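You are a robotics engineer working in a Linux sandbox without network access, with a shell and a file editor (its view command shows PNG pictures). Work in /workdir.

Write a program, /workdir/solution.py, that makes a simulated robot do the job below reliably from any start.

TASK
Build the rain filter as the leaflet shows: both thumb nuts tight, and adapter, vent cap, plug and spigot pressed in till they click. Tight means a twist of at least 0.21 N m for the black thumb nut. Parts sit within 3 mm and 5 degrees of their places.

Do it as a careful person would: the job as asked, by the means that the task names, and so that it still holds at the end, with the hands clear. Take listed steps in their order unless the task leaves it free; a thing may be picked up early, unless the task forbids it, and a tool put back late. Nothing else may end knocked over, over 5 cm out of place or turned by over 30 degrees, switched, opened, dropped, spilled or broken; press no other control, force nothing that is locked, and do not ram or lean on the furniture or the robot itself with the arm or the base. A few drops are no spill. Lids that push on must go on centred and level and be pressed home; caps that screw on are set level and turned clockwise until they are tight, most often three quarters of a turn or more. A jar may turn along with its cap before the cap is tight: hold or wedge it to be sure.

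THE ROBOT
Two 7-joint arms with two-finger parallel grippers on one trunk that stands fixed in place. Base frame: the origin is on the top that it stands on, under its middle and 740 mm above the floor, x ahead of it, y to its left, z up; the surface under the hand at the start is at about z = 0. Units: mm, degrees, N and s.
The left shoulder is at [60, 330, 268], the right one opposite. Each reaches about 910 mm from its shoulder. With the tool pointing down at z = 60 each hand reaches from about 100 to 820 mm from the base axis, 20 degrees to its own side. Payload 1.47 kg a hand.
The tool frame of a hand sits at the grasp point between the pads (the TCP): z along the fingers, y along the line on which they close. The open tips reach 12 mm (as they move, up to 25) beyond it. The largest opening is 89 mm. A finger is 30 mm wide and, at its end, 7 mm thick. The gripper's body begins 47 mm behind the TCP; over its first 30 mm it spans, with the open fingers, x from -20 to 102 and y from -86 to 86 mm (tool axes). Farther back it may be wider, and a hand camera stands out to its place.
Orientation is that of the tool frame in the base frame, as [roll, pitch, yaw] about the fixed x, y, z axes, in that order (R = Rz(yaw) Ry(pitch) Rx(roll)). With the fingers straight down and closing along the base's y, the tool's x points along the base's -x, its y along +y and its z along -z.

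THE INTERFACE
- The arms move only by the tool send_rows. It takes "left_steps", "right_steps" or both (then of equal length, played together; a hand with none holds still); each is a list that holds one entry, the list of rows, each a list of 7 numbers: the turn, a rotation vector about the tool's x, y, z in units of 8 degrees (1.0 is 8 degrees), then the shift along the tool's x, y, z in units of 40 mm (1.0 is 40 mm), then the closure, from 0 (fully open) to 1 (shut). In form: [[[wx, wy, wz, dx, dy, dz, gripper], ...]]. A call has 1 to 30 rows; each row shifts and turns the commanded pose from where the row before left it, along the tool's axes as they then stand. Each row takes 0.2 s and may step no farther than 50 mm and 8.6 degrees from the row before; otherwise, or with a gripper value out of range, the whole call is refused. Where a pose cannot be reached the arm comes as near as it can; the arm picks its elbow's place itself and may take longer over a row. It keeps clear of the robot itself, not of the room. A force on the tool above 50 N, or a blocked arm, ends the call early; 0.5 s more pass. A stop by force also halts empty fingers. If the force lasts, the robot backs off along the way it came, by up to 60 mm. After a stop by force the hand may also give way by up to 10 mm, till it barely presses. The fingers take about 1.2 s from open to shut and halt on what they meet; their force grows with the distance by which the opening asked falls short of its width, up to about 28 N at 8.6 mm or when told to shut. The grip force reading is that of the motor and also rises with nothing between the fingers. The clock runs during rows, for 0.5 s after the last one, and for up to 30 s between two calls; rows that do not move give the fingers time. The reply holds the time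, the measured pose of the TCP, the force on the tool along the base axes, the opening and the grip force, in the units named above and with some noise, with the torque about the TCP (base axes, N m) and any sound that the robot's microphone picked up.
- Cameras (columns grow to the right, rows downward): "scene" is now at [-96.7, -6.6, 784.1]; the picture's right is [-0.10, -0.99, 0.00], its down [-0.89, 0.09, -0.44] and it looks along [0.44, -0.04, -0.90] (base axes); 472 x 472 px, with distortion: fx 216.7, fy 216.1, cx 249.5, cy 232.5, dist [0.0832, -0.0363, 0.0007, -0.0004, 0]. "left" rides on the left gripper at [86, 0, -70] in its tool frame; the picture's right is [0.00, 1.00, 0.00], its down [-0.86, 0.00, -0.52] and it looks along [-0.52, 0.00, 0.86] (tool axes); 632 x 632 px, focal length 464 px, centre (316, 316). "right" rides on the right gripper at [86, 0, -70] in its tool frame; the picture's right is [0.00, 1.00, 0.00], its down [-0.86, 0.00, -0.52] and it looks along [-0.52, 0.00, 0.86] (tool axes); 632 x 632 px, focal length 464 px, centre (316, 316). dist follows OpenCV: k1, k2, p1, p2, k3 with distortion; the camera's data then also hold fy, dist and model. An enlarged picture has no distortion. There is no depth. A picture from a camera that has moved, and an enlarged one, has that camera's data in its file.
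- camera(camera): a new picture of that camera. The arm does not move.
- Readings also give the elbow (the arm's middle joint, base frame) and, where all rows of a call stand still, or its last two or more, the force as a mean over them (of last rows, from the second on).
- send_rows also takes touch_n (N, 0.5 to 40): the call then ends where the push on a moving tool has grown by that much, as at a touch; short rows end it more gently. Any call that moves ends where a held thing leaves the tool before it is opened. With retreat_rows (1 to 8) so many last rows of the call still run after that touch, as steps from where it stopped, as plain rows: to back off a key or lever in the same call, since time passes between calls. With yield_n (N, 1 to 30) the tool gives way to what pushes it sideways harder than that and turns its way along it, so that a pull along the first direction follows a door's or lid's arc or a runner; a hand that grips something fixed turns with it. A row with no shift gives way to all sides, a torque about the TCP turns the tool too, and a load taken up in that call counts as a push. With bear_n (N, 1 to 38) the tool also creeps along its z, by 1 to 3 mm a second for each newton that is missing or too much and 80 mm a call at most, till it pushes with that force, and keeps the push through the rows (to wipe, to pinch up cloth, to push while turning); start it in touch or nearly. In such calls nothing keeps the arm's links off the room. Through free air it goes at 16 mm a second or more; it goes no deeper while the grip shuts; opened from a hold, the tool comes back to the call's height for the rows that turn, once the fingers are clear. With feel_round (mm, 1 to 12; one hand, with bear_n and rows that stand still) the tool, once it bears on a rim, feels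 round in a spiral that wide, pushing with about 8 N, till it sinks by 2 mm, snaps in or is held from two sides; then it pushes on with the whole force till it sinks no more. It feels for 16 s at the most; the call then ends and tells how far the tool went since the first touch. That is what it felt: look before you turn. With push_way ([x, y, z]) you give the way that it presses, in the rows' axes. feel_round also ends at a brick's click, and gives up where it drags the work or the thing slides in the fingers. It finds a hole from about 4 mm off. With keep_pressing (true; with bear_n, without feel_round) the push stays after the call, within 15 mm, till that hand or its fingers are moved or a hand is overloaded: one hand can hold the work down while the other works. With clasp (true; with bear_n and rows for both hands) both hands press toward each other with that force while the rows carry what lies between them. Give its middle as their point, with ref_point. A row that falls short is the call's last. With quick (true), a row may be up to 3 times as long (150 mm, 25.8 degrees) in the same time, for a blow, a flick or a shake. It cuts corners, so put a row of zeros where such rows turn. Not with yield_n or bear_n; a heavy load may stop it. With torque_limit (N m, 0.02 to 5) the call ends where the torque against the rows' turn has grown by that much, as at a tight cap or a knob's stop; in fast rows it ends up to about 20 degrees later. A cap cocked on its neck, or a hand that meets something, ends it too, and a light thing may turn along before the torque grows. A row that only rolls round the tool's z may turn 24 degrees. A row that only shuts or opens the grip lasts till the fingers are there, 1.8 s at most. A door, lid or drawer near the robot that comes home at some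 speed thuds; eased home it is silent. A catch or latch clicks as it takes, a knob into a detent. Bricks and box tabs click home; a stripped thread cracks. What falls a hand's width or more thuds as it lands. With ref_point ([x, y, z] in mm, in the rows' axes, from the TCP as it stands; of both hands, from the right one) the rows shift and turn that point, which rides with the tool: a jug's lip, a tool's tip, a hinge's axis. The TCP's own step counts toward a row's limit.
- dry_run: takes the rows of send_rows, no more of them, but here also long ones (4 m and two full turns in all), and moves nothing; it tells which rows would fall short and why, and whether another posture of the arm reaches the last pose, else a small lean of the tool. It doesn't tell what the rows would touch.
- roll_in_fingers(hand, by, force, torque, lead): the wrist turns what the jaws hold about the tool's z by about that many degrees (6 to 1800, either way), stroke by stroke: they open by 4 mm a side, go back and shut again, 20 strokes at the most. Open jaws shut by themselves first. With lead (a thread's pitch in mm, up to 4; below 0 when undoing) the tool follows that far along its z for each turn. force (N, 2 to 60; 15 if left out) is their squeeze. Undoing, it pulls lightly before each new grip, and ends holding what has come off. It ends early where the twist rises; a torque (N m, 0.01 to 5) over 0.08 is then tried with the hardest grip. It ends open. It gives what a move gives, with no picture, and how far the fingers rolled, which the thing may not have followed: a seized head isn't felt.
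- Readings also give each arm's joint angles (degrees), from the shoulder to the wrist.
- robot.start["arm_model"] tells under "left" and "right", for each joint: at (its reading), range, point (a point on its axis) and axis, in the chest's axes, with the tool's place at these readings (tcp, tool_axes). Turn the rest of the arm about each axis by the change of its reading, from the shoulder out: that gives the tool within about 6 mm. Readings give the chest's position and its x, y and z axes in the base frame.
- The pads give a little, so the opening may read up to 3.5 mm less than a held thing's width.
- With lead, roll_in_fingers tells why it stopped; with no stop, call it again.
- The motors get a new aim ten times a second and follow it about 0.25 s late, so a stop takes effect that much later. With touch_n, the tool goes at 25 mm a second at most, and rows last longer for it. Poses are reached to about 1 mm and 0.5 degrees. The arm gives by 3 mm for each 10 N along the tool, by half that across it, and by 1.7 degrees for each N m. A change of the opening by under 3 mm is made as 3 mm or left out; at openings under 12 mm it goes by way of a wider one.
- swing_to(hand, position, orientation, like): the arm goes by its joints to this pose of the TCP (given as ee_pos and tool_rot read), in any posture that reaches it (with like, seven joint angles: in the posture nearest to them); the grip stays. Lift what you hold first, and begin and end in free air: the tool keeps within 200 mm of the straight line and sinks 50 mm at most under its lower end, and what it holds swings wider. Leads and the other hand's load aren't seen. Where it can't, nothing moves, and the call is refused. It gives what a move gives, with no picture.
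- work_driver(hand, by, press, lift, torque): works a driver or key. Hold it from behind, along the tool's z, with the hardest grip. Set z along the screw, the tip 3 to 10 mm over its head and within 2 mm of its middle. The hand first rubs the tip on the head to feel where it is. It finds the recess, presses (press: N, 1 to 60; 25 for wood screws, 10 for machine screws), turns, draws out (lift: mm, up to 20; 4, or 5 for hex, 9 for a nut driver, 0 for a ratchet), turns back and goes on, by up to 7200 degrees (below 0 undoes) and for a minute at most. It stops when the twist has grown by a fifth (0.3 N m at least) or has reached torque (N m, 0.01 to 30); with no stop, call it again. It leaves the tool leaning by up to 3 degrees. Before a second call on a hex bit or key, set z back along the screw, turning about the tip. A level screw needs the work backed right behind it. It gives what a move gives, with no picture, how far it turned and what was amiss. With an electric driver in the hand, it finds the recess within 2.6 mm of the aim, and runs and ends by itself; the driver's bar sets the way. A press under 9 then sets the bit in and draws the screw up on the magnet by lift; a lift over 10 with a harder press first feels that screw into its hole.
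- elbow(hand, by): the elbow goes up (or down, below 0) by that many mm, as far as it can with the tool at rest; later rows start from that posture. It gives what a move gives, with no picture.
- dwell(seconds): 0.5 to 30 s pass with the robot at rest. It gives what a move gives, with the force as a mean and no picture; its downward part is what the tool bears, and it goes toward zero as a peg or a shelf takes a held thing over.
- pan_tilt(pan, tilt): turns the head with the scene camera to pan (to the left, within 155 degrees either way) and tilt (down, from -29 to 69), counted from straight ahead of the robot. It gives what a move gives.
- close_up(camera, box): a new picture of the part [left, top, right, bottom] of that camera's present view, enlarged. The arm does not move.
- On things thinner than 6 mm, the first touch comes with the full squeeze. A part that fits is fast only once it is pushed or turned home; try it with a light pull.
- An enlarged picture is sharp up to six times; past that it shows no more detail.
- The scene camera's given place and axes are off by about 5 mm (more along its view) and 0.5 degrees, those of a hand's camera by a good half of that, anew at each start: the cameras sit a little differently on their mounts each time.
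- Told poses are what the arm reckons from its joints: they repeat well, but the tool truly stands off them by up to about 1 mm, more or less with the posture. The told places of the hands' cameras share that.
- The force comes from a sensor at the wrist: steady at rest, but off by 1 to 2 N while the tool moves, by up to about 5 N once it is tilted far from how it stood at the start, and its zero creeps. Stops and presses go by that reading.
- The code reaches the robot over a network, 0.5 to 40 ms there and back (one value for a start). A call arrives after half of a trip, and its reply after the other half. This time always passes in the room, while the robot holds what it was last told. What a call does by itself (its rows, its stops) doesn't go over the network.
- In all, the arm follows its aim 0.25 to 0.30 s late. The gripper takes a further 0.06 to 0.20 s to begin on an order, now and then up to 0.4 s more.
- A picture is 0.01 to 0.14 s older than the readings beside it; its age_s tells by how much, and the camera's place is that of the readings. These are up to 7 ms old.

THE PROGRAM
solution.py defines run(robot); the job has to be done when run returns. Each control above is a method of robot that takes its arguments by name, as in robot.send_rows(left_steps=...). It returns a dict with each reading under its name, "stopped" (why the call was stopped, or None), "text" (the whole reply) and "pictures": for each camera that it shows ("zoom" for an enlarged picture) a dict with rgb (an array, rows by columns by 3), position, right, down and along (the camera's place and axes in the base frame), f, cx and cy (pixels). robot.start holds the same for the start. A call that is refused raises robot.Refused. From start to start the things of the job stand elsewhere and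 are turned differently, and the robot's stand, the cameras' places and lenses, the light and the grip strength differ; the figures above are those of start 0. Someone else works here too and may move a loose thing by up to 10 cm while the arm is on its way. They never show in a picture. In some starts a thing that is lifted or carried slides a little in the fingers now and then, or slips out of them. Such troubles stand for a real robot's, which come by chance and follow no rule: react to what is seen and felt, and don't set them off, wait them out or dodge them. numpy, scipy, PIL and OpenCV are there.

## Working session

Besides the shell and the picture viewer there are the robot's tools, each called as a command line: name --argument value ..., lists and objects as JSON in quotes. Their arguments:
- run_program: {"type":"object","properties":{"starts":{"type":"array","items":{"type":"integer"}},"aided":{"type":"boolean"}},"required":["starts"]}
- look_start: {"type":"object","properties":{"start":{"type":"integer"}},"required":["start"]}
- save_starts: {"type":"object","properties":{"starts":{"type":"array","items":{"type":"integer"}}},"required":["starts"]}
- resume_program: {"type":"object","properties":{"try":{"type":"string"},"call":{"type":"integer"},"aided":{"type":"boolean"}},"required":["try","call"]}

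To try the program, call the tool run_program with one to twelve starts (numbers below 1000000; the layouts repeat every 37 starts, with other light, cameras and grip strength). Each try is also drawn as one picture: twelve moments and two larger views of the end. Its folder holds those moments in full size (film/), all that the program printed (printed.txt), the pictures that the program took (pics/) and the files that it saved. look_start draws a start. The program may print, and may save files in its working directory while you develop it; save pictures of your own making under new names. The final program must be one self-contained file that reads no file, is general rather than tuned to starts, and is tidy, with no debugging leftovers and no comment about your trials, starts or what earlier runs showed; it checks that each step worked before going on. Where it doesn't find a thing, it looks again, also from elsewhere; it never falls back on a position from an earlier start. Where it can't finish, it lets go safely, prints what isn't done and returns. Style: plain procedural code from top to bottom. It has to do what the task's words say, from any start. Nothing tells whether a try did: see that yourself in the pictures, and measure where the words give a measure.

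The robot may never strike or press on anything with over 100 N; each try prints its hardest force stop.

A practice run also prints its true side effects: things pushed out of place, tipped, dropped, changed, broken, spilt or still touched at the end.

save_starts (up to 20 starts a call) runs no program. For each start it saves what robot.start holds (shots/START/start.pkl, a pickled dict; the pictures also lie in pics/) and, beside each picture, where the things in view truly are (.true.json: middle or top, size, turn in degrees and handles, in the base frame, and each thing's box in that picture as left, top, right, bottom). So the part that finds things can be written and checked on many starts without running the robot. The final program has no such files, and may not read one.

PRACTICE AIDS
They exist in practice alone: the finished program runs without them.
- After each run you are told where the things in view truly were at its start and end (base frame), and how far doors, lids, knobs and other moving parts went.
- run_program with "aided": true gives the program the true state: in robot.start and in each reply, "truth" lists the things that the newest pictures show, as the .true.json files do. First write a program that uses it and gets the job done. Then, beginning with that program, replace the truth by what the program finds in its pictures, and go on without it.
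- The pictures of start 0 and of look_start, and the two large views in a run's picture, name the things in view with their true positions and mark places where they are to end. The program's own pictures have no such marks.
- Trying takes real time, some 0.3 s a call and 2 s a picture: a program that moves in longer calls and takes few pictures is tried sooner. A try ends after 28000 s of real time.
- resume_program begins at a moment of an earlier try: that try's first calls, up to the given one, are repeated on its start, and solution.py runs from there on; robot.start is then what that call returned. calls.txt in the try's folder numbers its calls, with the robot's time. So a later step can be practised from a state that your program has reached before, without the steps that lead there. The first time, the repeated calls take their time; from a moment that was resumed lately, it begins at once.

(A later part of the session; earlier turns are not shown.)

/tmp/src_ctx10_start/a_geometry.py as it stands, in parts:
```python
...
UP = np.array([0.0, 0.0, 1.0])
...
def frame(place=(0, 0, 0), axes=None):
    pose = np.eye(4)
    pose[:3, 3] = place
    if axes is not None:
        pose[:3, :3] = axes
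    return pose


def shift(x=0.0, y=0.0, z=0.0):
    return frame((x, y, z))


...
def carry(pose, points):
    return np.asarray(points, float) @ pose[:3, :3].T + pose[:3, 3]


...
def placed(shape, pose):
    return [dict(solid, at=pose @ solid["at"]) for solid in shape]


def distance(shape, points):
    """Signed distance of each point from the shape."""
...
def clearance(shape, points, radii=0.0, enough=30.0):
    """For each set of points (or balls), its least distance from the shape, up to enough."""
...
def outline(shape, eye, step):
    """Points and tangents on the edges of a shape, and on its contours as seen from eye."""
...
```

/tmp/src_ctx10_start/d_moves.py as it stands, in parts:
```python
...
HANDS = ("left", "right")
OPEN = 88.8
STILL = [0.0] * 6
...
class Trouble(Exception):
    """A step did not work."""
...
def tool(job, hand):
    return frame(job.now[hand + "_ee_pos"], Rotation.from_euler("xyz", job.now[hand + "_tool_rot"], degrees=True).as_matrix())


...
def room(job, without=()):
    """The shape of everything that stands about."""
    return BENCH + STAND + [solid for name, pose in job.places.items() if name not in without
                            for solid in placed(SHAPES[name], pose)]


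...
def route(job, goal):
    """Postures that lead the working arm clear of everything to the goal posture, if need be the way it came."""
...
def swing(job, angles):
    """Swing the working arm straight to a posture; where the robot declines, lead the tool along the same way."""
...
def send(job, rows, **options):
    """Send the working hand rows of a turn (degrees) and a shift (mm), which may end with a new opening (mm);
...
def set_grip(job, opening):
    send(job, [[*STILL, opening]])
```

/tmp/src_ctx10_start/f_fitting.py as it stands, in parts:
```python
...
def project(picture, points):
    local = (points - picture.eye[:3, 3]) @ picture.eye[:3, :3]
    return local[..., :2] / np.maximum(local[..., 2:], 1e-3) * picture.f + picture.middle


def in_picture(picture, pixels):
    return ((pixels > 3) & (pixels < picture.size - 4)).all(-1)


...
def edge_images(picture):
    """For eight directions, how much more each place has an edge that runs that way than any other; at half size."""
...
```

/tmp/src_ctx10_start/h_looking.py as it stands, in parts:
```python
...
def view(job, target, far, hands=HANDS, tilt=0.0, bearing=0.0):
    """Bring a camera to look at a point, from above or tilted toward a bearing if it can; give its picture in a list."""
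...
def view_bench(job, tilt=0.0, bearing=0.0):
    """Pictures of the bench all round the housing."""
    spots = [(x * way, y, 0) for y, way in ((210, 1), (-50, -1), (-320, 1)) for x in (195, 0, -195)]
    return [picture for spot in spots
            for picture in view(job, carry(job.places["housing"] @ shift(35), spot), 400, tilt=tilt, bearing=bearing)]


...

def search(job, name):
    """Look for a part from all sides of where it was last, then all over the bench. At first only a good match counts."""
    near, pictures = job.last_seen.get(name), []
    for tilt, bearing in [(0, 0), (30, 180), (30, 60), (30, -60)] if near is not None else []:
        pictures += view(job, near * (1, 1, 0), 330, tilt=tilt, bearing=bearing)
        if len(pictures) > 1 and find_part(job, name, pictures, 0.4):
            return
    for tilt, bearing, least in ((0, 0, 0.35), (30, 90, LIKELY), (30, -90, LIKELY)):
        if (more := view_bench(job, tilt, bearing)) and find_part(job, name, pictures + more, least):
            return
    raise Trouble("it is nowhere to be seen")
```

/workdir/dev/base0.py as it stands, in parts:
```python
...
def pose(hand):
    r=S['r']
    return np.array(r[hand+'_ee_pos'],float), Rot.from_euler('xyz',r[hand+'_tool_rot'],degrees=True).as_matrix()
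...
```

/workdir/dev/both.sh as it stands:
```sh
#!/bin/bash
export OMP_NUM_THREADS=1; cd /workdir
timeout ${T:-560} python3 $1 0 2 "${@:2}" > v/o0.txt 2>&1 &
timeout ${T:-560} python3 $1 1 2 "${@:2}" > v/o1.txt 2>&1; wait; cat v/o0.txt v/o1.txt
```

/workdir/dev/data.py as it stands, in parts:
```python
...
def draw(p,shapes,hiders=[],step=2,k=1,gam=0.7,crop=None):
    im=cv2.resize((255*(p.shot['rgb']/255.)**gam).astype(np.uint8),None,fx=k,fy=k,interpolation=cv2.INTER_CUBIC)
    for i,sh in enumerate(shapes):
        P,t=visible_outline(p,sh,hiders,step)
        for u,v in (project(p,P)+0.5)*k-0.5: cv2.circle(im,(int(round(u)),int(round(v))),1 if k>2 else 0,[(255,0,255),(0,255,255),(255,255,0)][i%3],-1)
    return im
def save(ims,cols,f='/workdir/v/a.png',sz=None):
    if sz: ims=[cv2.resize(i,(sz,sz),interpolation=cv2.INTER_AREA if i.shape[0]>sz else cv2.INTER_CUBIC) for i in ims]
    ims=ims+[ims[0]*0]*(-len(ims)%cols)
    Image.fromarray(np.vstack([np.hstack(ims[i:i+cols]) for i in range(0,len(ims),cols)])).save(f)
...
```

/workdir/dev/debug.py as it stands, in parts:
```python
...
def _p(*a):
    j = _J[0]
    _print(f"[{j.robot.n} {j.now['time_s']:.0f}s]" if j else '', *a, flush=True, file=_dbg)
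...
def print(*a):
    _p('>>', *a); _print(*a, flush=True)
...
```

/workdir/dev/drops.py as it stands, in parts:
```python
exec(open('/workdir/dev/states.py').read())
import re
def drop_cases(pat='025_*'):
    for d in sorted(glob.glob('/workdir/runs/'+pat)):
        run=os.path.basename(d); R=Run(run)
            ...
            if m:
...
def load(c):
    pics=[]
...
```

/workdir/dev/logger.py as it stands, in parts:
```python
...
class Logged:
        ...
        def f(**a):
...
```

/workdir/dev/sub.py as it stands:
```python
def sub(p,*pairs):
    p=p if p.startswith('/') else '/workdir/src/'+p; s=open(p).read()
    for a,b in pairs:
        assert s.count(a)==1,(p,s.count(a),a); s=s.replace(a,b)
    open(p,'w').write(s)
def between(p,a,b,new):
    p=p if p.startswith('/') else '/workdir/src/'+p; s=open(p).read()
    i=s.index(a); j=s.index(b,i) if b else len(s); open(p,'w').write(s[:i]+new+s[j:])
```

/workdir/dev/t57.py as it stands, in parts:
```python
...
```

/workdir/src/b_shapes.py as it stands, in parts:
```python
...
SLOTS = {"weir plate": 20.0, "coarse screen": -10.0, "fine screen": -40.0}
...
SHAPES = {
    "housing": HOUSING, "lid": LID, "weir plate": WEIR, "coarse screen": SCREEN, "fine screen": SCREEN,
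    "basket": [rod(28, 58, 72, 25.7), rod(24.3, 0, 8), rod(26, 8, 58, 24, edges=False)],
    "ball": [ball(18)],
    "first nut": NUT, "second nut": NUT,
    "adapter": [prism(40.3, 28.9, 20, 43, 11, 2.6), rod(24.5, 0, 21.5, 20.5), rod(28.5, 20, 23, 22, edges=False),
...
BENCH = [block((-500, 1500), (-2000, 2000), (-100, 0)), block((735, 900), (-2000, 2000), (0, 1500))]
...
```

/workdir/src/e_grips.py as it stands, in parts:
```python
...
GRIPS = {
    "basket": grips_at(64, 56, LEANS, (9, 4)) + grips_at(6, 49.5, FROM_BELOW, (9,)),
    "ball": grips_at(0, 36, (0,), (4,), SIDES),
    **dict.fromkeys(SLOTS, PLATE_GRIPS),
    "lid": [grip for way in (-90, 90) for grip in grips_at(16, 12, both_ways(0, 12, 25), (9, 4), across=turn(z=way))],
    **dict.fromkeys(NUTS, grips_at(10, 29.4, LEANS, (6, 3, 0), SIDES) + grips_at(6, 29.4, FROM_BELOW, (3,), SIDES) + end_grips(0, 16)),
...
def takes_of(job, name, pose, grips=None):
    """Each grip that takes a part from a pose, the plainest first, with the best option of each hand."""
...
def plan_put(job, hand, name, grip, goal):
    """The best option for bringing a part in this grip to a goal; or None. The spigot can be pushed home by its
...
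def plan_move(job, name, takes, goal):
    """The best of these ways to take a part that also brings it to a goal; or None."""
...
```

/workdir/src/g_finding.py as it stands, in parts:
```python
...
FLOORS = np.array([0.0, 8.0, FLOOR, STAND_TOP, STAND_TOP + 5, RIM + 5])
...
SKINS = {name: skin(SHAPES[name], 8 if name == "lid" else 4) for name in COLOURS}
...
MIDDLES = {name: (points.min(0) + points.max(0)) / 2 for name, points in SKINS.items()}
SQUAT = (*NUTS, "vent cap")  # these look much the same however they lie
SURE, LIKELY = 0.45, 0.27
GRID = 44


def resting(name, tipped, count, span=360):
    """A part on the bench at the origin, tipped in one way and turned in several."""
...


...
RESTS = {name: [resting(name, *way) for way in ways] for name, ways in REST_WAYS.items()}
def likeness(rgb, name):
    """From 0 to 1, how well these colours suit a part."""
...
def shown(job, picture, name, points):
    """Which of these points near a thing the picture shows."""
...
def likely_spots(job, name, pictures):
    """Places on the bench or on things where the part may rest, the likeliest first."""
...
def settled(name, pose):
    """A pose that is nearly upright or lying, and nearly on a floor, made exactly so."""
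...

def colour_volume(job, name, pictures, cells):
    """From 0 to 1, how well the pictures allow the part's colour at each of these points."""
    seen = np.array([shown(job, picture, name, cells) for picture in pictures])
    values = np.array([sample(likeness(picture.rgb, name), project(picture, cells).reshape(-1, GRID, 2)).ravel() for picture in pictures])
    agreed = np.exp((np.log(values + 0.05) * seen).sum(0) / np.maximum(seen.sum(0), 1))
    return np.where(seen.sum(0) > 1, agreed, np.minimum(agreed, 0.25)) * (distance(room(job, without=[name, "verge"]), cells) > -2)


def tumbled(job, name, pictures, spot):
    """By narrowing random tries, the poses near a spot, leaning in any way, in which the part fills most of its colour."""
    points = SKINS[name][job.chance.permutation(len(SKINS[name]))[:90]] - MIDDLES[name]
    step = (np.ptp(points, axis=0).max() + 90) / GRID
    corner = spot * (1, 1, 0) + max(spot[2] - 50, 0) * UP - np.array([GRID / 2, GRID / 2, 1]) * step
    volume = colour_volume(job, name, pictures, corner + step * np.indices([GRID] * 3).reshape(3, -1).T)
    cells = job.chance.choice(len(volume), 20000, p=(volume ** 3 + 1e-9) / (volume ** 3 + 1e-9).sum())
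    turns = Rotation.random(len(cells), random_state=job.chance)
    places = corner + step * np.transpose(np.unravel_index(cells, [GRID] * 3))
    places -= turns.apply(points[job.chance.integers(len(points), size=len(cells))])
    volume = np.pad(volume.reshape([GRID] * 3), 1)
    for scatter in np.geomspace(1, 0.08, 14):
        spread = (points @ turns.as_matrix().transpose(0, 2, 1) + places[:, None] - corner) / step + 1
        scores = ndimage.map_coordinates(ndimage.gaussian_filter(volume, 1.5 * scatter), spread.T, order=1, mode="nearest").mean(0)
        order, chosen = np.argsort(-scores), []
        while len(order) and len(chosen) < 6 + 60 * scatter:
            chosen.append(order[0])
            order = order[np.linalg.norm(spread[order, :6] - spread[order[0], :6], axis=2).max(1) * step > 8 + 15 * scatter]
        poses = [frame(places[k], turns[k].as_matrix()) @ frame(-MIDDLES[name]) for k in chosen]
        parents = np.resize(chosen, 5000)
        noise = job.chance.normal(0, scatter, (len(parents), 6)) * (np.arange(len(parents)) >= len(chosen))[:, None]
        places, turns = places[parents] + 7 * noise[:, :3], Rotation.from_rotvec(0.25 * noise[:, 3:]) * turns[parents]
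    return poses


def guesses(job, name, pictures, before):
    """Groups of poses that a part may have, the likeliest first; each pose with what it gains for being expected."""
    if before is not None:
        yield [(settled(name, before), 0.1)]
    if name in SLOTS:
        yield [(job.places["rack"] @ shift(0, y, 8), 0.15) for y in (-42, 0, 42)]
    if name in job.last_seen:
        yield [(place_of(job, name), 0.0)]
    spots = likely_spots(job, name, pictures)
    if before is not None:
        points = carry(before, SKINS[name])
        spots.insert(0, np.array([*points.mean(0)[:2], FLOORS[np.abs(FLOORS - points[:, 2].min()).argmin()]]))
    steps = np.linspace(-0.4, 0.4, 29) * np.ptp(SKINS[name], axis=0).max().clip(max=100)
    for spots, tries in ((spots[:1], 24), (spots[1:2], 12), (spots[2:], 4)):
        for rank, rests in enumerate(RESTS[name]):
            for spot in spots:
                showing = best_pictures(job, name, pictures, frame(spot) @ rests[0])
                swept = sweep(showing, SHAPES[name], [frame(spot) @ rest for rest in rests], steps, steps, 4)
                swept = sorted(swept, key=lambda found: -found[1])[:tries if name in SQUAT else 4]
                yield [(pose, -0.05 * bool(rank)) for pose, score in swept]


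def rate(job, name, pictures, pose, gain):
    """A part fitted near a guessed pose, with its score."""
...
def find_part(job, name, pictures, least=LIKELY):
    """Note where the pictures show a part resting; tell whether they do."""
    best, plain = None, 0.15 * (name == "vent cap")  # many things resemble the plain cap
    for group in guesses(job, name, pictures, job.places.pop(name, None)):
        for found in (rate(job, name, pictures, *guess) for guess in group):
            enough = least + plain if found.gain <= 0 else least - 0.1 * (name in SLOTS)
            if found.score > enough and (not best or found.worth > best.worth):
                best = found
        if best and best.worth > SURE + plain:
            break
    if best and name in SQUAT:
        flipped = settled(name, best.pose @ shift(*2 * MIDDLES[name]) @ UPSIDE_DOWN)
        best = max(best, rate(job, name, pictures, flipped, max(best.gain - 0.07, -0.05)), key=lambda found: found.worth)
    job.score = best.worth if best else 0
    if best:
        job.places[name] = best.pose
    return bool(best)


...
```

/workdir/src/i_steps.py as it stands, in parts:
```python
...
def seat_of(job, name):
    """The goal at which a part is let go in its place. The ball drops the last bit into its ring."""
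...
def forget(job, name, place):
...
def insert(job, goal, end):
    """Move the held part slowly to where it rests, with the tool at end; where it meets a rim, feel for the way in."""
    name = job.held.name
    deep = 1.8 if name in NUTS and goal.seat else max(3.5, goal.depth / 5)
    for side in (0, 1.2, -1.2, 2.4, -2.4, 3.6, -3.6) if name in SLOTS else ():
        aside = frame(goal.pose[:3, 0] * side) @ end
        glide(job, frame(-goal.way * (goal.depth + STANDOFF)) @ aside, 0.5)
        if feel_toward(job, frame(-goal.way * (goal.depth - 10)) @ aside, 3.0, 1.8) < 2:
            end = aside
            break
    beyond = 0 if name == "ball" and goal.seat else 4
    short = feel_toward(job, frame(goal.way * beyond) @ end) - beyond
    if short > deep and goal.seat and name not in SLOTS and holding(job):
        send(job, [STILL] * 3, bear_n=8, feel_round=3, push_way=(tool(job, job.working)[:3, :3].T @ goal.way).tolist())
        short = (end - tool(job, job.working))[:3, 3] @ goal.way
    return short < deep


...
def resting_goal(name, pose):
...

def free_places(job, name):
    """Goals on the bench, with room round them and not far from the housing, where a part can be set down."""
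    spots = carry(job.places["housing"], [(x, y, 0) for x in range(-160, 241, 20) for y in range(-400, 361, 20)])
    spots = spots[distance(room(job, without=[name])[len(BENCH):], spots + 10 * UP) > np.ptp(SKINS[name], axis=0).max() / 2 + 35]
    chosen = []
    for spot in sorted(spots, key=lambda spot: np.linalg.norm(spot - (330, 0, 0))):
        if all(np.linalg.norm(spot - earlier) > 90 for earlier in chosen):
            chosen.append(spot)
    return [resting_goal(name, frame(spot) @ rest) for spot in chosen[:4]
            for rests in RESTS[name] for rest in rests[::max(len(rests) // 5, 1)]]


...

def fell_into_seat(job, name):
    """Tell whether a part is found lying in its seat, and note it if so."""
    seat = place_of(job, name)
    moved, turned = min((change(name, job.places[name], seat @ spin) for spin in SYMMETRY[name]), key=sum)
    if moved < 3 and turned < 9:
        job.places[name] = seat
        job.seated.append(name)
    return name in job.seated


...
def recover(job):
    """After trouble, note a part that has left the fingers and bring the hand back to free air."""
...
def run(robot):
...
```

```bash
cd /workdir && dev/both.sh dev/t57.py; python -c "
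from PIL import Image
import numpy as np
a,b=[np.array(Image.open(f'/workdir/v/a{k}.png')) for k in (0,1)]
Image.fromarray(np.vstack([a,b])).resize((1200,int(1200*(len(a)+len(b))/a.shape[1]))).save('/workdir/v/a.png')"
```

```text
025_start41 weir plate ([358.0, 206.0, 32.0], 30, -79.0) 2s [np.float64(0.11), np.float64(0.18), 0.0, np.float64(0.16), np.float64(0.1), np.float64(0.15), np.float64(0.11), np.float64(0.14), np.float64(0.12), np.float64(0.17), np.float64(0.12)] [-5.1  2.6 14.9] 97
025_start41 fine screen ([371.0, 146.0, 91.0], 0, -90.0) 2s [np.float64(0.49), np.float64(0.64), np.float64(0.55), np.float64(0.6), np.float64(0.46), np.float64(0.39), np.float64(0.45), np.float64(0.62), np.float64(0.45), np.float64(0.5), np.float64(0.42)] [ 1.3 -0.2  1.3] 178
025_start43 coarse screen ([394.0, 16.0, 36.0], 136, 73.0) 2s [np.float64(0.55), np.float64(0.67), np.float64(0.37), np.float64(0.55), np.float64(0.46), np.float64(0.39), np.float64(0.46), np.float64(0.35), np.float64(0.37), np.float64(0.33), np.float64(0.14)] [0.2 0.3 0.1] 137
025_start46 weir plate ([312.0, 197.0, 25.0], 75, 128.0) 2s [np.float64(-0.02), np.float64(0.12), np.float64(-0.54), np.float64(0.13), np.float64(0.07), np.float64(0.21), np.float64(0.14), np.float64(0.15), np.float64(0.1), np.float64(0.1), np.float64(0.2)] [17.4 -2.7 18.9] 95
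025_start46 fine screen ([385.0, 217.0, 36.0], 43, -98.0) 2s [np.float64(0.58), np.float64(0.23), np.float64(0.35), np.float64(0.29), np.float64(0.3), np.float64(-0.17), np.float64(0.26), np.float64(-0.2), np.float64(0.31), np.float64(0.4), np.float64(0.41)] [-0.1 -0.4  1.1] 42
025_start48 coarse screen ([498.0, 215.0, 36.0], 180, -92.0) 2s [np.float64(-0.75), np.float64(-0.84), np.float64(-0.8), np.float64(-0.79), np.float64(-0.95), np.float64(-0.45), np.float64(-0.57), np.float64(0.44), np.float64(-1.33), np.float64(-0.88), np.float64(0.39)] [-2.7  0.  20.5] 140
025_start41 coarse screen ([401.0, 147.0, 99.0], 90, -90.0) 2s [np.float64(0.36), np.float64(0.49), np.float64(0.5), np.float64(0.5), np.float64(0.43), np.float64(0.62), np.float64(0.48), np.float64(0.37), np.float64(0.46), np.float64(0.39), np.float64(0.52)] [ 5.9 -0.5  3.5] 96
025_start43 weir plate ([366.0, 100.0, 44.0], 0, -90.0) 2s [np.float64(0.12), 0.0, np.float64(0.16), np.float64(0.13), np.float64(0.15), np.float64(0.15), np.float64(0.12), np.float64(0.14), np.float64(0.15), np.float64(0.16), np.float64(0.1)] [-23.1 -58.8   9.3] 112
025_start43 fine screen ([489.0, -35.0, 3.0], 90, 157.0) 2s [np.float64(-0.96), np.float64(-1.37), np.float64(-1.17), np.float64(-1.41), np.float64(-0.87), np.float64(-1.09), np.float64(-1.28), np.float64(0.24), np.float64(-0.58), np.float64(-0.37), np.float64(-0.79)] [-39.6 -12.1  33.4] 166
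025_start46 coarse screen ([339.0, 54.0, 43.0], 90, 177.0) 2s [np.float64(0.28), np.float64(0.39), np.float64(0.41), np.float64(0.36), np.float64(-1.02), np.float64(0.36), np.float64(0.28), np.float64(0.28), np.float64(-1.11), np.float64(0.31), np.float64(0.29)] [ 0.  -0.3 -0.8] 90
025_start48 weir plate ([382.0, 324.0, 22.0], 56, -92.0) 2s [np.float64(0.18), np.float64(0.17), np.float64(0.23), np.float64(0.36), np.float64(0.23), np.float64(0.06), np.float64(0.14), np.float64(0.19), np.float64(0.02), np.float64(0.11), np.float64(0.19)] [ -2.5 -24.   29.2] 85
025_start48 fine screen ([395.0, 309.0, 18.0], 63, -100.0) 2s [np.float64(0.49), np.float64(0.33), np.float64(0.37), np.float64(0.24), np.float64(0.4), np.float64(0.14), np.float64(0.39), np.float64(-0.27), np.float64(0.29), np.float64(0.34), np.float64(-0.51)] [-1.1 13.9 32.3] 90
```

View /workdir/v/a.png

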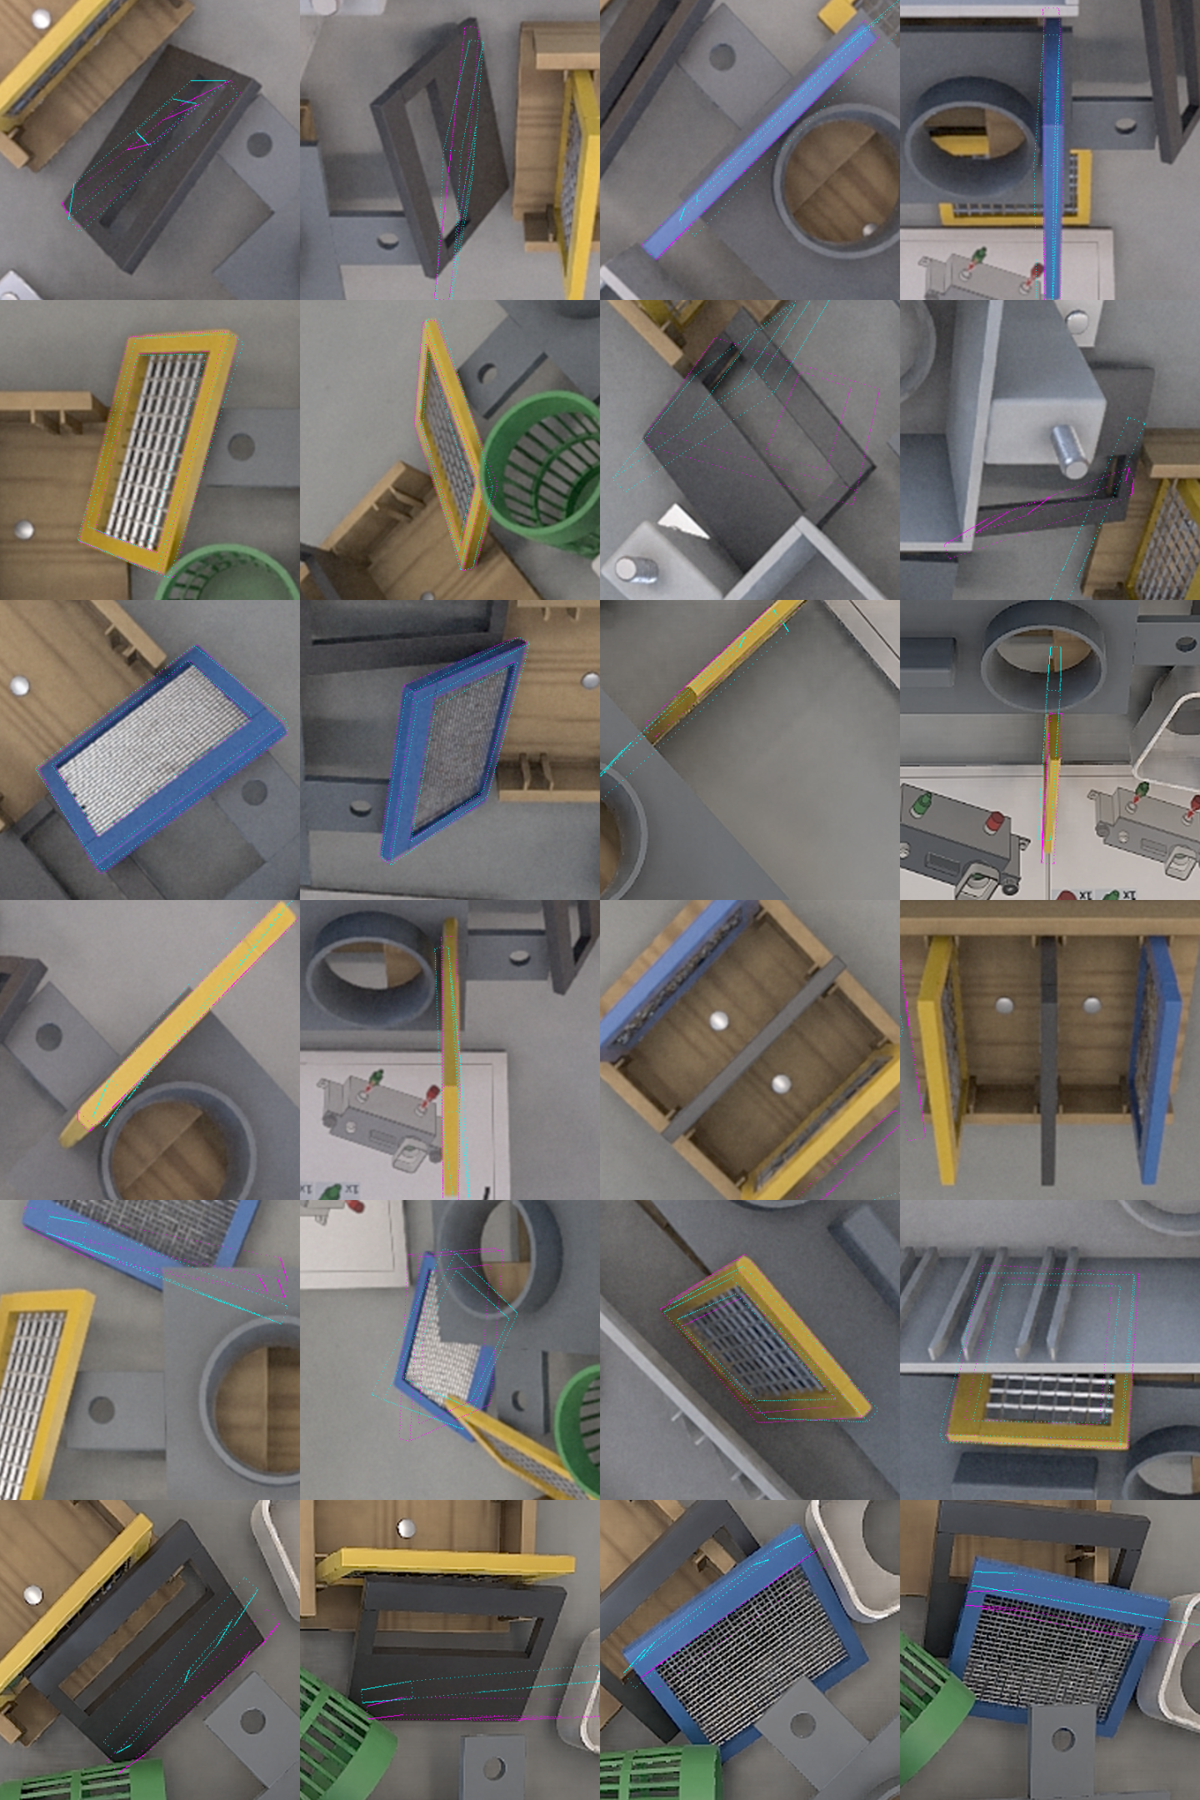

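```bash
cd /workdir && cat > /tmp/e4.py <<'E'
exec(open('dev/sub.py').read())
between('g_finding.py','def colour_volume(','def guesses(','''def tumbled(job, name, pictures, spot):
    """By narrowing random tries, the poses near a spot, leaning in any way, that best suit the colours and edges there."""
    rng, size = job.chance, np.ptp(SKINS[name], axis=0).max()
    rims, tangents = outline(SHAPES[name], 900 * UP, 2)
    rim, patch = rng.choice(len(rims), 70), rng.choice(len(SKINS[name]), 40)
    points = np.vstack([rims[rim], rims[rim] + tangents[rim], SKINS[name][patch]]) - MIDDLES[name]
    about = room(job, without=[name, "verge"])
    layers = [np.array([*edge_images(picture), likeness(picture.rgb[::2, ::2], name)]) for picture in pictures]
    turns = Rotation.random(15000, random_state=rng)
    places = spot + rng.uniform((-1, -1, 0), (1, 1, 1.6), (len(turns), 3)) * size / 2
    for scatter in np.geomspace(1, 0.1, 14):
        spread = (points @ turns.as_matrix().transpose(0, 2, 1) + places[:, None]).astype(np.float32)
        scores = np.minimum(clearance(about, spread[:, :15], enough=1) + 2 + 10 * scatter, 0) / 30
        for picture, layer in zip(pictures, layers):
            blur = size * scatter * picture.f / np.linalg.norm(picture.eye[:3, 3] - spot) / 40
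            layer = np.array([cv2.GaussianBlur(image, (0, 0), blur) for image in layer])
            pixels = project(picture, spread)
            along, cells = pixels[:, 70:140] - pixels[:, :70], np.clip(pixels / 2, 0, picture.size // 2 - 1).astype(int)
            way = np.rint(np.arctan2(along[..., 1], along[..., 0]) / np.pi * 8).astype(int) % 8
            edges = layer[way, cells[:, :70, 1], cells[:, :70, 0]].mean(1) * np.hypot(1, blur / 1.5)
            scores += (edges + 0.15) * layer[8, cells[:, 140:, 1], cells[:, 140:, 0]].mean(1) / len(pictures)
        order, chosen = np.argsort(-scores), []
        while len(order) and len(chosen) < 100 * scatter:
            chosen.append(order[0])
            order = order[np.linalg.norm(spread[order, :6] - spread[order[0], :6], axis=2).max(1) > size * (0.1 + 0.15 * scatter)]
        poses = [frame(places[k], turns[k].as_matrix()) @ frame(-MIDDLES[name]) for k in chosen]
        parents = np.resize(chosen, 5000)
        noise = rng.normal(0, scatter, (len(parents), 6)) * (np.arange(len(parents)) >= len(chosen))[:, None]
        places, turns = places[parents] + size / 10 * noise[:, :3], Rotation.from_rotvec(0.25 * noise[:, 3:]) * turns[parents]
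    return poses


''')
sub('g_finding.py',('GRID = 44\n',''))
E
python /tmp/e4.py; cat > dev/t57.py <<'E'
exec(open('/workdir/dev/drops.py').read())
ims=[]
for c in [c for c in drop_cases() if c.true and c.name!='ball'][int(sys.argv[1])::2]:
        job,pics=load(c); job.places.pop(c.name,None); t=time.time()
        if not any(in_picture(p,project(p,np.array(c.true[0]))) for p in pics): continue
        z=FLOORS[FLOORS<c.true[0][2]-2].max() if c.name not in SLOTS else 55*(c.true[0][2]>60)
        spot=np.array(c.true[0])*(1,1,0)+np.array([.15,-.2,0])*np.ptp(SKINS[c.name],axis=0).max()+(0,0,z)
        P=tumbled(job,c.name,pics,spot); t=time.time()-t
        F=[rate(job,c.name,pics,p,0) for p in P]; b=max(F,key=lambda f:f.score)
        print(c.run[-2:],c.name,c.true,f'{t:.0f}s',np.array([f.score*100 for f in F]).astype(int),carry(b.pose,MIDDLES[c.name])-c.true[0],round(np.degrees(np.arccos(b.pose[2,2]))),flush=True)
        for p in pics[:2]:
            u,v=np.clip(project(p,np.array(c.true[0])),100,531).astype(int)
            ims.append(draw(p,[placed(SHAPES[c.name],b.pose),placed(SHAPES[c.name],P[0])],[],1.5,2)[2*v-200:2*v+200,2*u-200:2*u+200])
save(ims,6,f=f'/workdir/v/a{sys.argv[1]}.png',sz=300)
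E
dev/both.sh dev/t57.py
```

```text
41 coarse screen ([401.0, 147.0, 99.0], 90, -90.0) 3s [-27  51  40  33  41 -58  49  46  39  51] [ 25.8  -1.  -31. ] 124
41 first nut ([180.0, -167.0, 8.0], 180, -39.0) 3s [53 51 54 50 50 50 50 50 50 50] [-0.   0.3  0.1] 176
43 weir plate ([366.0, 100.0, 44.0], 0, -90.0) 3s [-14 -19   9   8 -33 -29 -19 -16 -25  11] [-16.3 -62.3  -7.8] 12
43 fine screen ([489.0, -35.0, 3.0], 90, 157.0) 3s [-91 -52 -42   3  22 -12  15 -85 -10 -15] [  0.1 -42.5  71.6] 131
46 basket ([88.0, 118.0, 27.0], 86, -20.0) 2s [  1  -3 -75  19  -3  14  -5 -42  16   7] [  9.6 -10.4   2.5] 83
46 coarse screen ([339.0, 54.0, 43.0], 90, 177.0) 2s [-155  -98 -108 -148 -152  -79  -52    1  -91  -34] [ 9.8 16.1 43.4] 53
46 first nut ([427.0, -31.0, 63.0], 0, 141.0) 2s [-5 25 25 11 21 22  6 18 11 11] [-3.6 -0.2  7.5] 148
48 basket ([397.0, 224.0, 95.0], 61, -147.0) 2s [  23 -204   21  -67   18  -17   22    0  -15   -6] [11.   0.7 -5.3] 52
48 coarse screen ([498.0, 215.0, 36.0], 180, -92.0) 2s [-124  -88   36   35   -8   30   -8  -96   38   -8] [-2.7 -0.3 19.3] 155
48 first nut ([349.0, 225.0, 63.0], 180, 138.0) 2s [41 35 42 41 30 42 37 34 32 34] [-1.4 -1.5  5.2] 172
48 adapter ([486.0, 297.0, 22.0], 0, -150.0) 3s [68 30 15 30 19 -6 68 36 37 68] [-2.5 -1.7  0.3] 1
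41 weir plate ([358.0, 206.0, 32.0], 30, -79.0) 3s [43 42 41 42 43 27 44 41 30 42] [-0.3 -0.4  0.3] 29
41 fine screen ([371.0, 146.0, 91.0], 0, -90.0) 3s [  39 -120   36   46 -196   55  -70   40  -33  -70] [ 10.5   0.1 -17.7] 98
43 basket ([328.0, -16.0, 36.0], 0, 75.0) 3s [ 10   0  -5  30   1  55 -13 -11  -3  53] [-0.3  0.1  1.1] 0
43 coarse screen ([394.0, 16.0, 36.0], 136, 73.0) 2s [ 54  32 -25  -4   0  47 -30 -64  40  35] [ 0.5  0.4 -0.5] 137
43 first nut ([146.0, -93.0, 8.0], 0, 6.0) 2s [32 32 32 58 29 32 44 49 35 47] [-0.8 -0.1 -1.9] 0
46 weir plate ([312.0, 197.0, 25.0], 75, 128.0) 2s [ -17  -36  -40  -70  -19   -7   -4 -118  -47   10] [-23.6 -40.6  47.6] 100
46 fine screen ([385.0, 217.0, 36.0], 43, -98.0) 2s [ 58  49  58  58  39  58  56 -26  46  46] [-0.1 -0.4  1.1] 42
46 second nut ([356.0, -335.0, 8.0], 0, 81.0) 3s [70 65 66 64 67 72 66 66 66 45] [-0.1 -1.   0.5] 4
48 weir plate ([382.0, 324.0, 22.0], 56, -92.0) 2s [  41   53   42 -158   24   -1  -69 -202   29  -44] [-1.7 -2.5  2.4] 57
48 fine screen ([395.0, 309.0, 18.0], 63, -100.0) 3s [ 49  41  29  22 -17  31 -63 -24  22  28] [-1.3 -1.5  2.5] 60
48 second nut ([188.0, -50.0, 15.0], 90, -27.0) 2s [ 15   5   1  23  -2  21 -10  17  20   7] [ 0.9 -1.  -6.1] 19
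48 vent cap ([252.0, -84.0, 21.0], 16, 167.0) 2s [47 45 47 48 50 77 59 45 76 40] [-1.7  2.1  0.2] 15
```

```bash
cd /workdir && cat > /tmp/e5.py <<'E'
exec(open('dev/sub.py').read())
between('g_finding.py','def tumbled(','def guesses(','''def agreement(picture, layers, seen, spread):
    """For each set of rim points, points a step along the rim and skin points: how much of the rim lies on edges,
    how much of the skin has the right colour, and how much of either is seen."""
    pixels = project(picture, spread).reshape(len(spread), 3, -1, 2)
    along = pixels[:, 1] - pixels[:, 0]
    way = np.rint(np.arctan2(along[..., 1], along[..., 0]) / np.pi * 8).astype(int) % 8
    rim, _, patch = np.clip(pixels / 2, 0, picture.size // 2 - 1).astype(int).transpose(1, 3, 0, 2)
    rim_seen, _, patch_seen = seen.reshape(len(spread), 3, -1).transpose(1, 0, 2)
    return np.mean([layers[way, rim[1], rim[0]] * rim_seen, layers[8, patch[1], patch[0]] * patch_seen, rim_seen, patch_seen], axis=2)


def tumbled(job, name, pictures, spot):
    """By narrowing random tries, the poses near a spot, leaning in any way, that best suit the colours and edges there."""
    rng, size = job.chance, np.ptp(SKINS[name], axis=0).max()
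    rims, tangents = outline(SHAPES[name], 900 * UP, 2)
    rim, patch = rng.choice(len(rims), 50), rng.choice(len(SKINS[name]), 50)
    points = np.vstack([rims[rim], rims[rim] + tangents[rim], SKINS[name][patch]]) - MIDDLES[name]
    step, corner = size / 12, spot - np.array([1.25, 1.25, 0.7]) * size
    grid = corner + step * (np.indices((30, 30, 30)).reshape(3, -1).T + 0.5)
    gaps, seen = distance(room(job, without=[name, "verge"]), grid), [shown(job, picture, name, grid) for picture in pictures]
    colours = [likeness(picture.rgb[::2, ::2], name) for picture in pictures]
    images = [[*edge_images(picture) * ndimage.maximum_filter(colour, 7), colour] for picture, colour in zip(pictures, colours)]
    turns = Rotation.random(15000, random_state=rng)
    places = spot + rng.uniform((-1, -1, 0), (1, 1, 1.6), (len(turns), 3)) * size / 2
    for scatter in np.geomspace(1, 0.1, 14):
        spread, sums = (points @ turns.as_matrix().transpose(0, 2, 1) + places[:, None]).astype(np.float32), 0
        cells = np.clip((spread - corner) / step, 0, 29).astype(int) @ (900, 30, 1)
        for picture, layers, visible in zip(pictures, images, seen):
            blur = size * scatter * picture.f / np.linalg.norm(picture.eye[:3, 3] - spot) / 40
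            sums += agreement(picture, np.array([cv2.GaussianBlur(layer, (0, 0), blur) for layer in layers]), visible[cells], spread)
        edges, colour = sums[:2] / (sums[2:] + 0.2 * len(pictures))
        sunk = np.maximum(-gaps[cells].min(1) - step / 2 - 6 * scatter, 0)
        order, chosen = np.argsort(sunk / 50 - (edges * np.hypot(1, blur / 1.5) + 0.1) * colour), []
        while len(order) and len(chosen) < 100 * scatter:
            chosen.append(order[0])
            order = order[np.linalg.norm(spread[order, :6] - spread[order[0], :6], axis=2).max(1) > size * (0.1 + 0.15 * scatter)]
        poses = [frame(places[k], turns[k].as_matrix()) @ frame(-MIDDLES[name]) for k in chosen]
        parents = np.resize(chosen, 5000)
        noise = rng.normal(0, scatter, (len(parents), 6)) * (np.arange(len(parents)) >= len(chosen))[:, None]
        places, turns = places[parents] + size / 10 * noise[:, :3], Rotation.from_rotvec(0.25 * noise[:, 3:]) * turns[parents]
    return poses


''')
E
python /tmp/e5.py; dev/both.sh dev/t57.py
```

```text
41 coarse screen ([401.0, 147.0, 99.0], 90, -90.0) 3s [ 38  45  42 -63  48  36  50  49  46  46] [ 16.5   1.3 -28.2] 73
41 first nut ([180.0, -167.0, 8.0], 180, -39.0) 2s [50 50 52 50 54 53 50 52 50 50] [-0.3  0.3  0. ] 179
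43 weir plate ([366.0, 100.0, 44.0], 0, -90.0) 3s [ 16  17  29  14 -31 -18   6   5   0 -32] [ 4.5 -0.6 11.6] 159
43 fine screen ([489.0, -35.0, 3.0], 90, 157.0) 3s [54 48 49 53 29 46 34 33 36 33] [ 0.5 -0.5 -0.3] 89
46 basket ([88.0, 118.0, 27.0], 86, -20.0) 3s [ 12 -15  23  14 -19  -9  -7  12 -10 -24] [ 1.8  1.9 11.5] 8
46 coarse screen ([339.0, 54.0, 43.0], 90, 177.0) 3s [38 38 20 27 38 31 33 33 39 46] [-0.4  0.4 -0.1] 89
46 first nut ([427.0, -31.0, 63.0], 0, 141.0) 2s [22 25 20 25 22 25 23 30 20 22] [0.3 0.3 2.9] 174
48 basket ([397.0, 224.0, 95.0], 61, -147.0) 3s [ 5 23 27 -6 20 11 19 24 19 13] [ 6.2  1.8 -0.4] 70
48 coarse screen ([498.0, 215.0, 36.0], 180, -92.0) 2s [56 48 26 39 35 37 29 23 21 43] [-0.9 -1.1  2. ] 2
48 first nut ([349.0, 225.0, 63.0], 180, 138.0) 2s [41 41 34 31 53 41 48 48 34 36] [-2.3 -1.6  3.4] 179
48 adapter ([486.0, 297.0, 22.0], 0, -150.0) 3s [68 66 26 68 -7 68 31 11 -5 -3] [-2.5 -1.7  0.3] 1
41 weir plate ([358.0, 206.0, 32.0], 30, -79.0) 3s [42 42 43 18 15 42 39 25 44 10] [-0.3 -0.4  0.2] 29
41 fine screen ([371.0, 146.0, 91.0], 0, -90.0) 2s [44 41 50 44 51 62  7 18 47 -5] [  4.    0.4 -14.3] 179
43 basket ([328.0, -16.0, 36.0], 0, 75.0) 3s [-3 53 17 54 54 22 27 -7 53 43] [-0.3  0.2  1.1] 0
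43 coarse screen ([394.0, 16.0, 36.0], 136, 73.0) 3s [45 55 56 56 44 30 35 49 45 37] [ 0.4  0.3 -0.2] 137
43 first nut ([146.0, -93.0, 8.0], 0, 6.0) 3s [36 36 35 36 33 36 32 24 32 52] [-0.8 -0.1 -2.2] 2
46 weir plate ([312.0, 197.0, 25.0], 75, 128.0) 3s [ 5  3 23 18 13 22  0  8 11 18] [  6.2 -18.6  33.9] 146
46 fine screen ([385.0, 217.0, 36.0], 43, -98.0) 3s [58 58 58 46 58 57 30 56 58 58] [-0.1 -0.3  1. ] 42
46 second nut ([356.0, -335.0, 8.0], 0, 81.0) 2s [39 66 36 34 40 40 40 64 40 65] [-0.  -0.6 -0.4] 1
48 weir plate ([382.0, 324.0, 22.0], 56, -92.0) 3s [53 22 22 39 20 15 43 28 28 17] [-2.1 -1.9  1.7] 56
48 fine screen ([395.0, 309.0, 18.0], 63, -100.0) 3s [42 45  7 54 16 41 47 36 29 36] [-1.4 -1.6  5.2] 59
48 second nut ([188.0, -50.0, 15.0], 90, -27.0) 3s [20 20 23 24 29 15 16 31 25 24] [-0.2 -4.9 -5.9] 27
48 vent cap ([252.0, -84.0, 21.0], 16, 167.0) 3s [46 78 47 46 79 77 77 56 78 45] [-1.7  2.1  0.2] 15
```

```bash
cd /workdir && cat > /tmp/e6.py <<'E'
exec(open('dev/sub.py').read())
sub('g_finding.py',
 ('''    for spots, tries in ((spots[:1], 24), (spots[1:2], 12), (spots[2:], 4)):
        for rank, rests in enumerate(RESTS[name]):
            for spot in spots:
''','''    for some, tries in ((spots[:1], 24), (spots[1:2], 12), (spots[2:], 4)):
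        for spot in some[:2] if name in job.last_seen and name != "ball" else []:
            showing = [picture for picture in pictures if in_picture(picture, project(picture, spot))]
            if len(showing) > 2:
                yield [(settled(name, pose), -0.05) for pose in tumbled(job, name, showing[:4], spot)]
        for rank, rests in enumerate(RESTS[name]):
            for spot in some:
'''),
 ('if best and name in SQUAT:','if best and (name in SQUAT or name in SLOTS):'))
between('h_looking.py','def search(',None,'''def search(job, name):
    """Look for a part from all sides of where it was last, then all over the bench and round the likeliest spots.
    At first only a good match counts."""
    def found_round(spot, least):
        pictures = [picture for tilt, bearing in ((0, 0), (33, 180), (33, 60), (33, -60))
                    for picture in view(job, spot * (1, 1, 0), 330, tilt=tilt, bearing=bearing)]
        return pictures and find_part(job, name, pictures, least)

    if name in job.last_seen and found_round(job.last_seen[name], 0.38):
        return
    for tilt, bearing, least in ((0, 0, 0.33), (30, 90, LIKELY), (30, -90, LIKELY)):
        if pictures := view_bench(job, tilt, bearing):
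            spots = likely_spots(job, name, pictures)[:2]
            if find_part(job, name, pictures, least + 0.05) or any(found_round(spot, least) for spot in spots):
                return
    raise Trouble("it is nowhere to be seen")
''')
between('i_steps.py','def free_places(','def fell_into_seat(','''def as_it_is(name, pose, rise=0.0):
    """Ways for a part to rest on the bench, or hang just over it, tipped as it is at a pose."""
    return [shift(z=rise) @ rest for rest in resting(name, frame(axes=pose[:3, :3]), 6)]


def free_places(job, name, ways):
    """Goals on the bench, with room round them and not far from the housing, where a part can be set down in these ways."""
    spots = carry(job.places["housing"], [(x, y, 0) for x in range(-160, 241, 20) for y in range(-400, 361, 20)])
    spots = spots[distance(room(job, without=[name])[len(BENCH):], spots + 10 * UP) > np.ptp(SKINS[name], axis=0).max() / 2 + 35]
    chosen = []
    for spot in sorted(spots, key=lambda spot: np.linalg.norm(spot - (330, 0, 0))):
        if all(np.linalg.norm(spot - earlier) > 90 for earlier in chosen):
            chosen.append(spot)
    return [resting_goal(name, frame(spot) @ rest) for spot in chosen[:4]
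            for rests in ways for rest in rests[::max(len(rests) // 5, 1)]]


def plan_fetch(job, name):
    """The next move that gets a part toward its seat: which part to take and how, and where to set it down if not
    in the seat. It may first have to lie better, or a neighbour may have to go."""
    seat = seat_of(job, name)
    if plan := plan_move(job, name, takes_of(job, name, job.places[name]), seat):
        return name, plan, None
    takes = list(takes_of(job, name, job.places[name]))
    goals = free_places(job, name, RESTS[name]) if takes else []
    suiting = [grip for grip in GRIPS[name] if any(plan_put(job, hand, name, grip, seat) for hand in HANDS)]
    for goal in goals:
        if plan_move(job, name, takes_of(job, name, goal.pose, suiting), seat) and (plan := plan_move(job, name, takes, goal)):
            return name, plan, goal
    gaps = {near: clearance(placed(SHAPES[near], job.places[near]), carry(job.places[name], SKINS[name]), enough=50)
            for near in SEATS if near in job.places and near not in (name, "lid", *job.seated)}
    for near in sorted((near for near in gaps if gaps[near] < 50), key=gaps.get):
        its_takes = list(takes_of(job, near, job.places[near]))
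        for goal in free_places(job, near, [as_it_is(near, job.places[near])]):
            if plan := plan_move(job, near, its_takes, goal):
                return near, plan, goal
    for goal in job.chance.permutation(goals):
        if plan := plan_move(job, name, takes, goal):
            return name, plan, goal
    forget(job, name, job.places[name][:3, 3])
    raise Trouble("no hand can take it")


''')
sub('i_steps.py',
 ('''    name = job.held.name
    for goal in [resting_goal(name, job.held.home)] + free_places(job, name):
''','''    name, pose = job.held.name, tool(job, job.working) @ job.held.pose
    ways = RESTS[name], [as_it_is(name, pose)], [as_it_is(name, pose, 15)]
    for goal in [resting_goal(name, job.held.home)] + [goal for each in ways for goal in free_places(job, name, each)]:
'''))
E
python /tmp/e6.py; cat > dev/exp_drop2.py <<'E'

# practice only: let each part fall once on its way, and see whether the program gets it to its seat
class _Spent(Exception): pass
_dropped, _began = set(), [0, 0]
_travel, _call, _mount = travel, call, mount
def travel(job, goal):
    if job.held and job.held.name not in _dropped and job.held.name in _DROP:
        name = job.held.name; _dropped.add(name)
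        rng = np.random.default_rng(int(abs(job.now['time_s']) * 1000))
        stops = route(job, goal); job.way_back = None
        u = max(rng.uniform(-0.15, 1), 0) * (len(stops) - 1); k = int(u)
        for s in list(stops[1:k + 1]) + ([stops[k] + (u - k) * (stops[k + 1] - stops[k])] if u > 0.02 else []): swing(job, s)
        _p('DROP', name, 'from', (tool(job, job.working) @ job.held.pose)[:3, 3])
        set_grip(job, job.held.span + 10); send(job, [STILL] * 3); set_grip(job, job.held.span - 9)
        _began[0] = job.robot.n
        raise Trouble('forced drop')
    _travel(job, goal)
def call(job, control, **a):
    if _began[0] and (job.robot.n - _began[0] > 260 or _time.process_time() - _began[1] > 900): raise _Spent()
    return _call(job, control, **a)
def mount(job, name):
    _began[:] = 0, _time.process_time()
    try:
        _mount(job, name); _p('RESULT', name, 'ok', job.robot.n - _began[0] if _began[0] else 0, round(_time.process_time() - _began[1]))
    except (Trouble, _Spent) as e:
        _p('RESULT', name, 'FAILED', repr(e), job.robot.n - _began[0], round(_time.process_time() - _began[1])); _began[0] = 0
        if job.held: set_grip(job, OPEN); job.held = None
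        recover(job)
    _began[0] = 0
def screw(job, name): pass
_DROP = list(SEATS)
E
dev/dbg.sh dev/exp_drop2.py; OMP_NUM_THREADS=1 T=500 dev/both.sh dev/plan_all.py | cut -c1-220
```

```text
1976 solution.py
0 -60 10s adap:r-12/9
2 -160 5s 
4 40 6s 
6 -160 6s 
8 40 8s 
10 -60 11s spig:l-90/6STAGED
12 -10 11s plug:l100/9STAGED
14 -60 11s vent:l50/17
16 440 13s spig:l-80/18 [spigot no hand reaches it!!]
18 -60 11s plug:r-100/9STAGED
20 -160 13s plug:r0/17STAGED spig:r90/9
22 40 4s 
24 -160 7s 
26 40 7s 
28 -60 12s plug:l-100/8STAGED
30 -60 12s plug:r-100/9STAGED spig:l-90/10
32 40 5s adap:r-25/12
34 440 12s spig:l80/17 [spigot no hand reaches it!!]
36 -110 9s spig:r-80/10
1 -60 13s plug:l0/21STAGED spig:l-90/10
3 -60 16s vent:r-25/10 spig:l-90/10
5 -60 8s plug:l90/9 spig:l-90/10
7 -160 12s plug:r0/17STAGED
9 40 5s 
11 140 8s 
13 40 13s spig:l90/4STAGED
15 40 5s 
17 -60 9s plug:l90/9
19 140 8s 
21 -110 11s spig:r-100/7STAGED
23 -60 8s 
25 -360 12s [press plug r1.2/7]
27 140 18s vent:l-102/14STAGED
29 40 7s 
31 40 5s 
33 -360 15s plug:r-115/16STAGED [press plug r1.2/7]
35 -160 7s 
```

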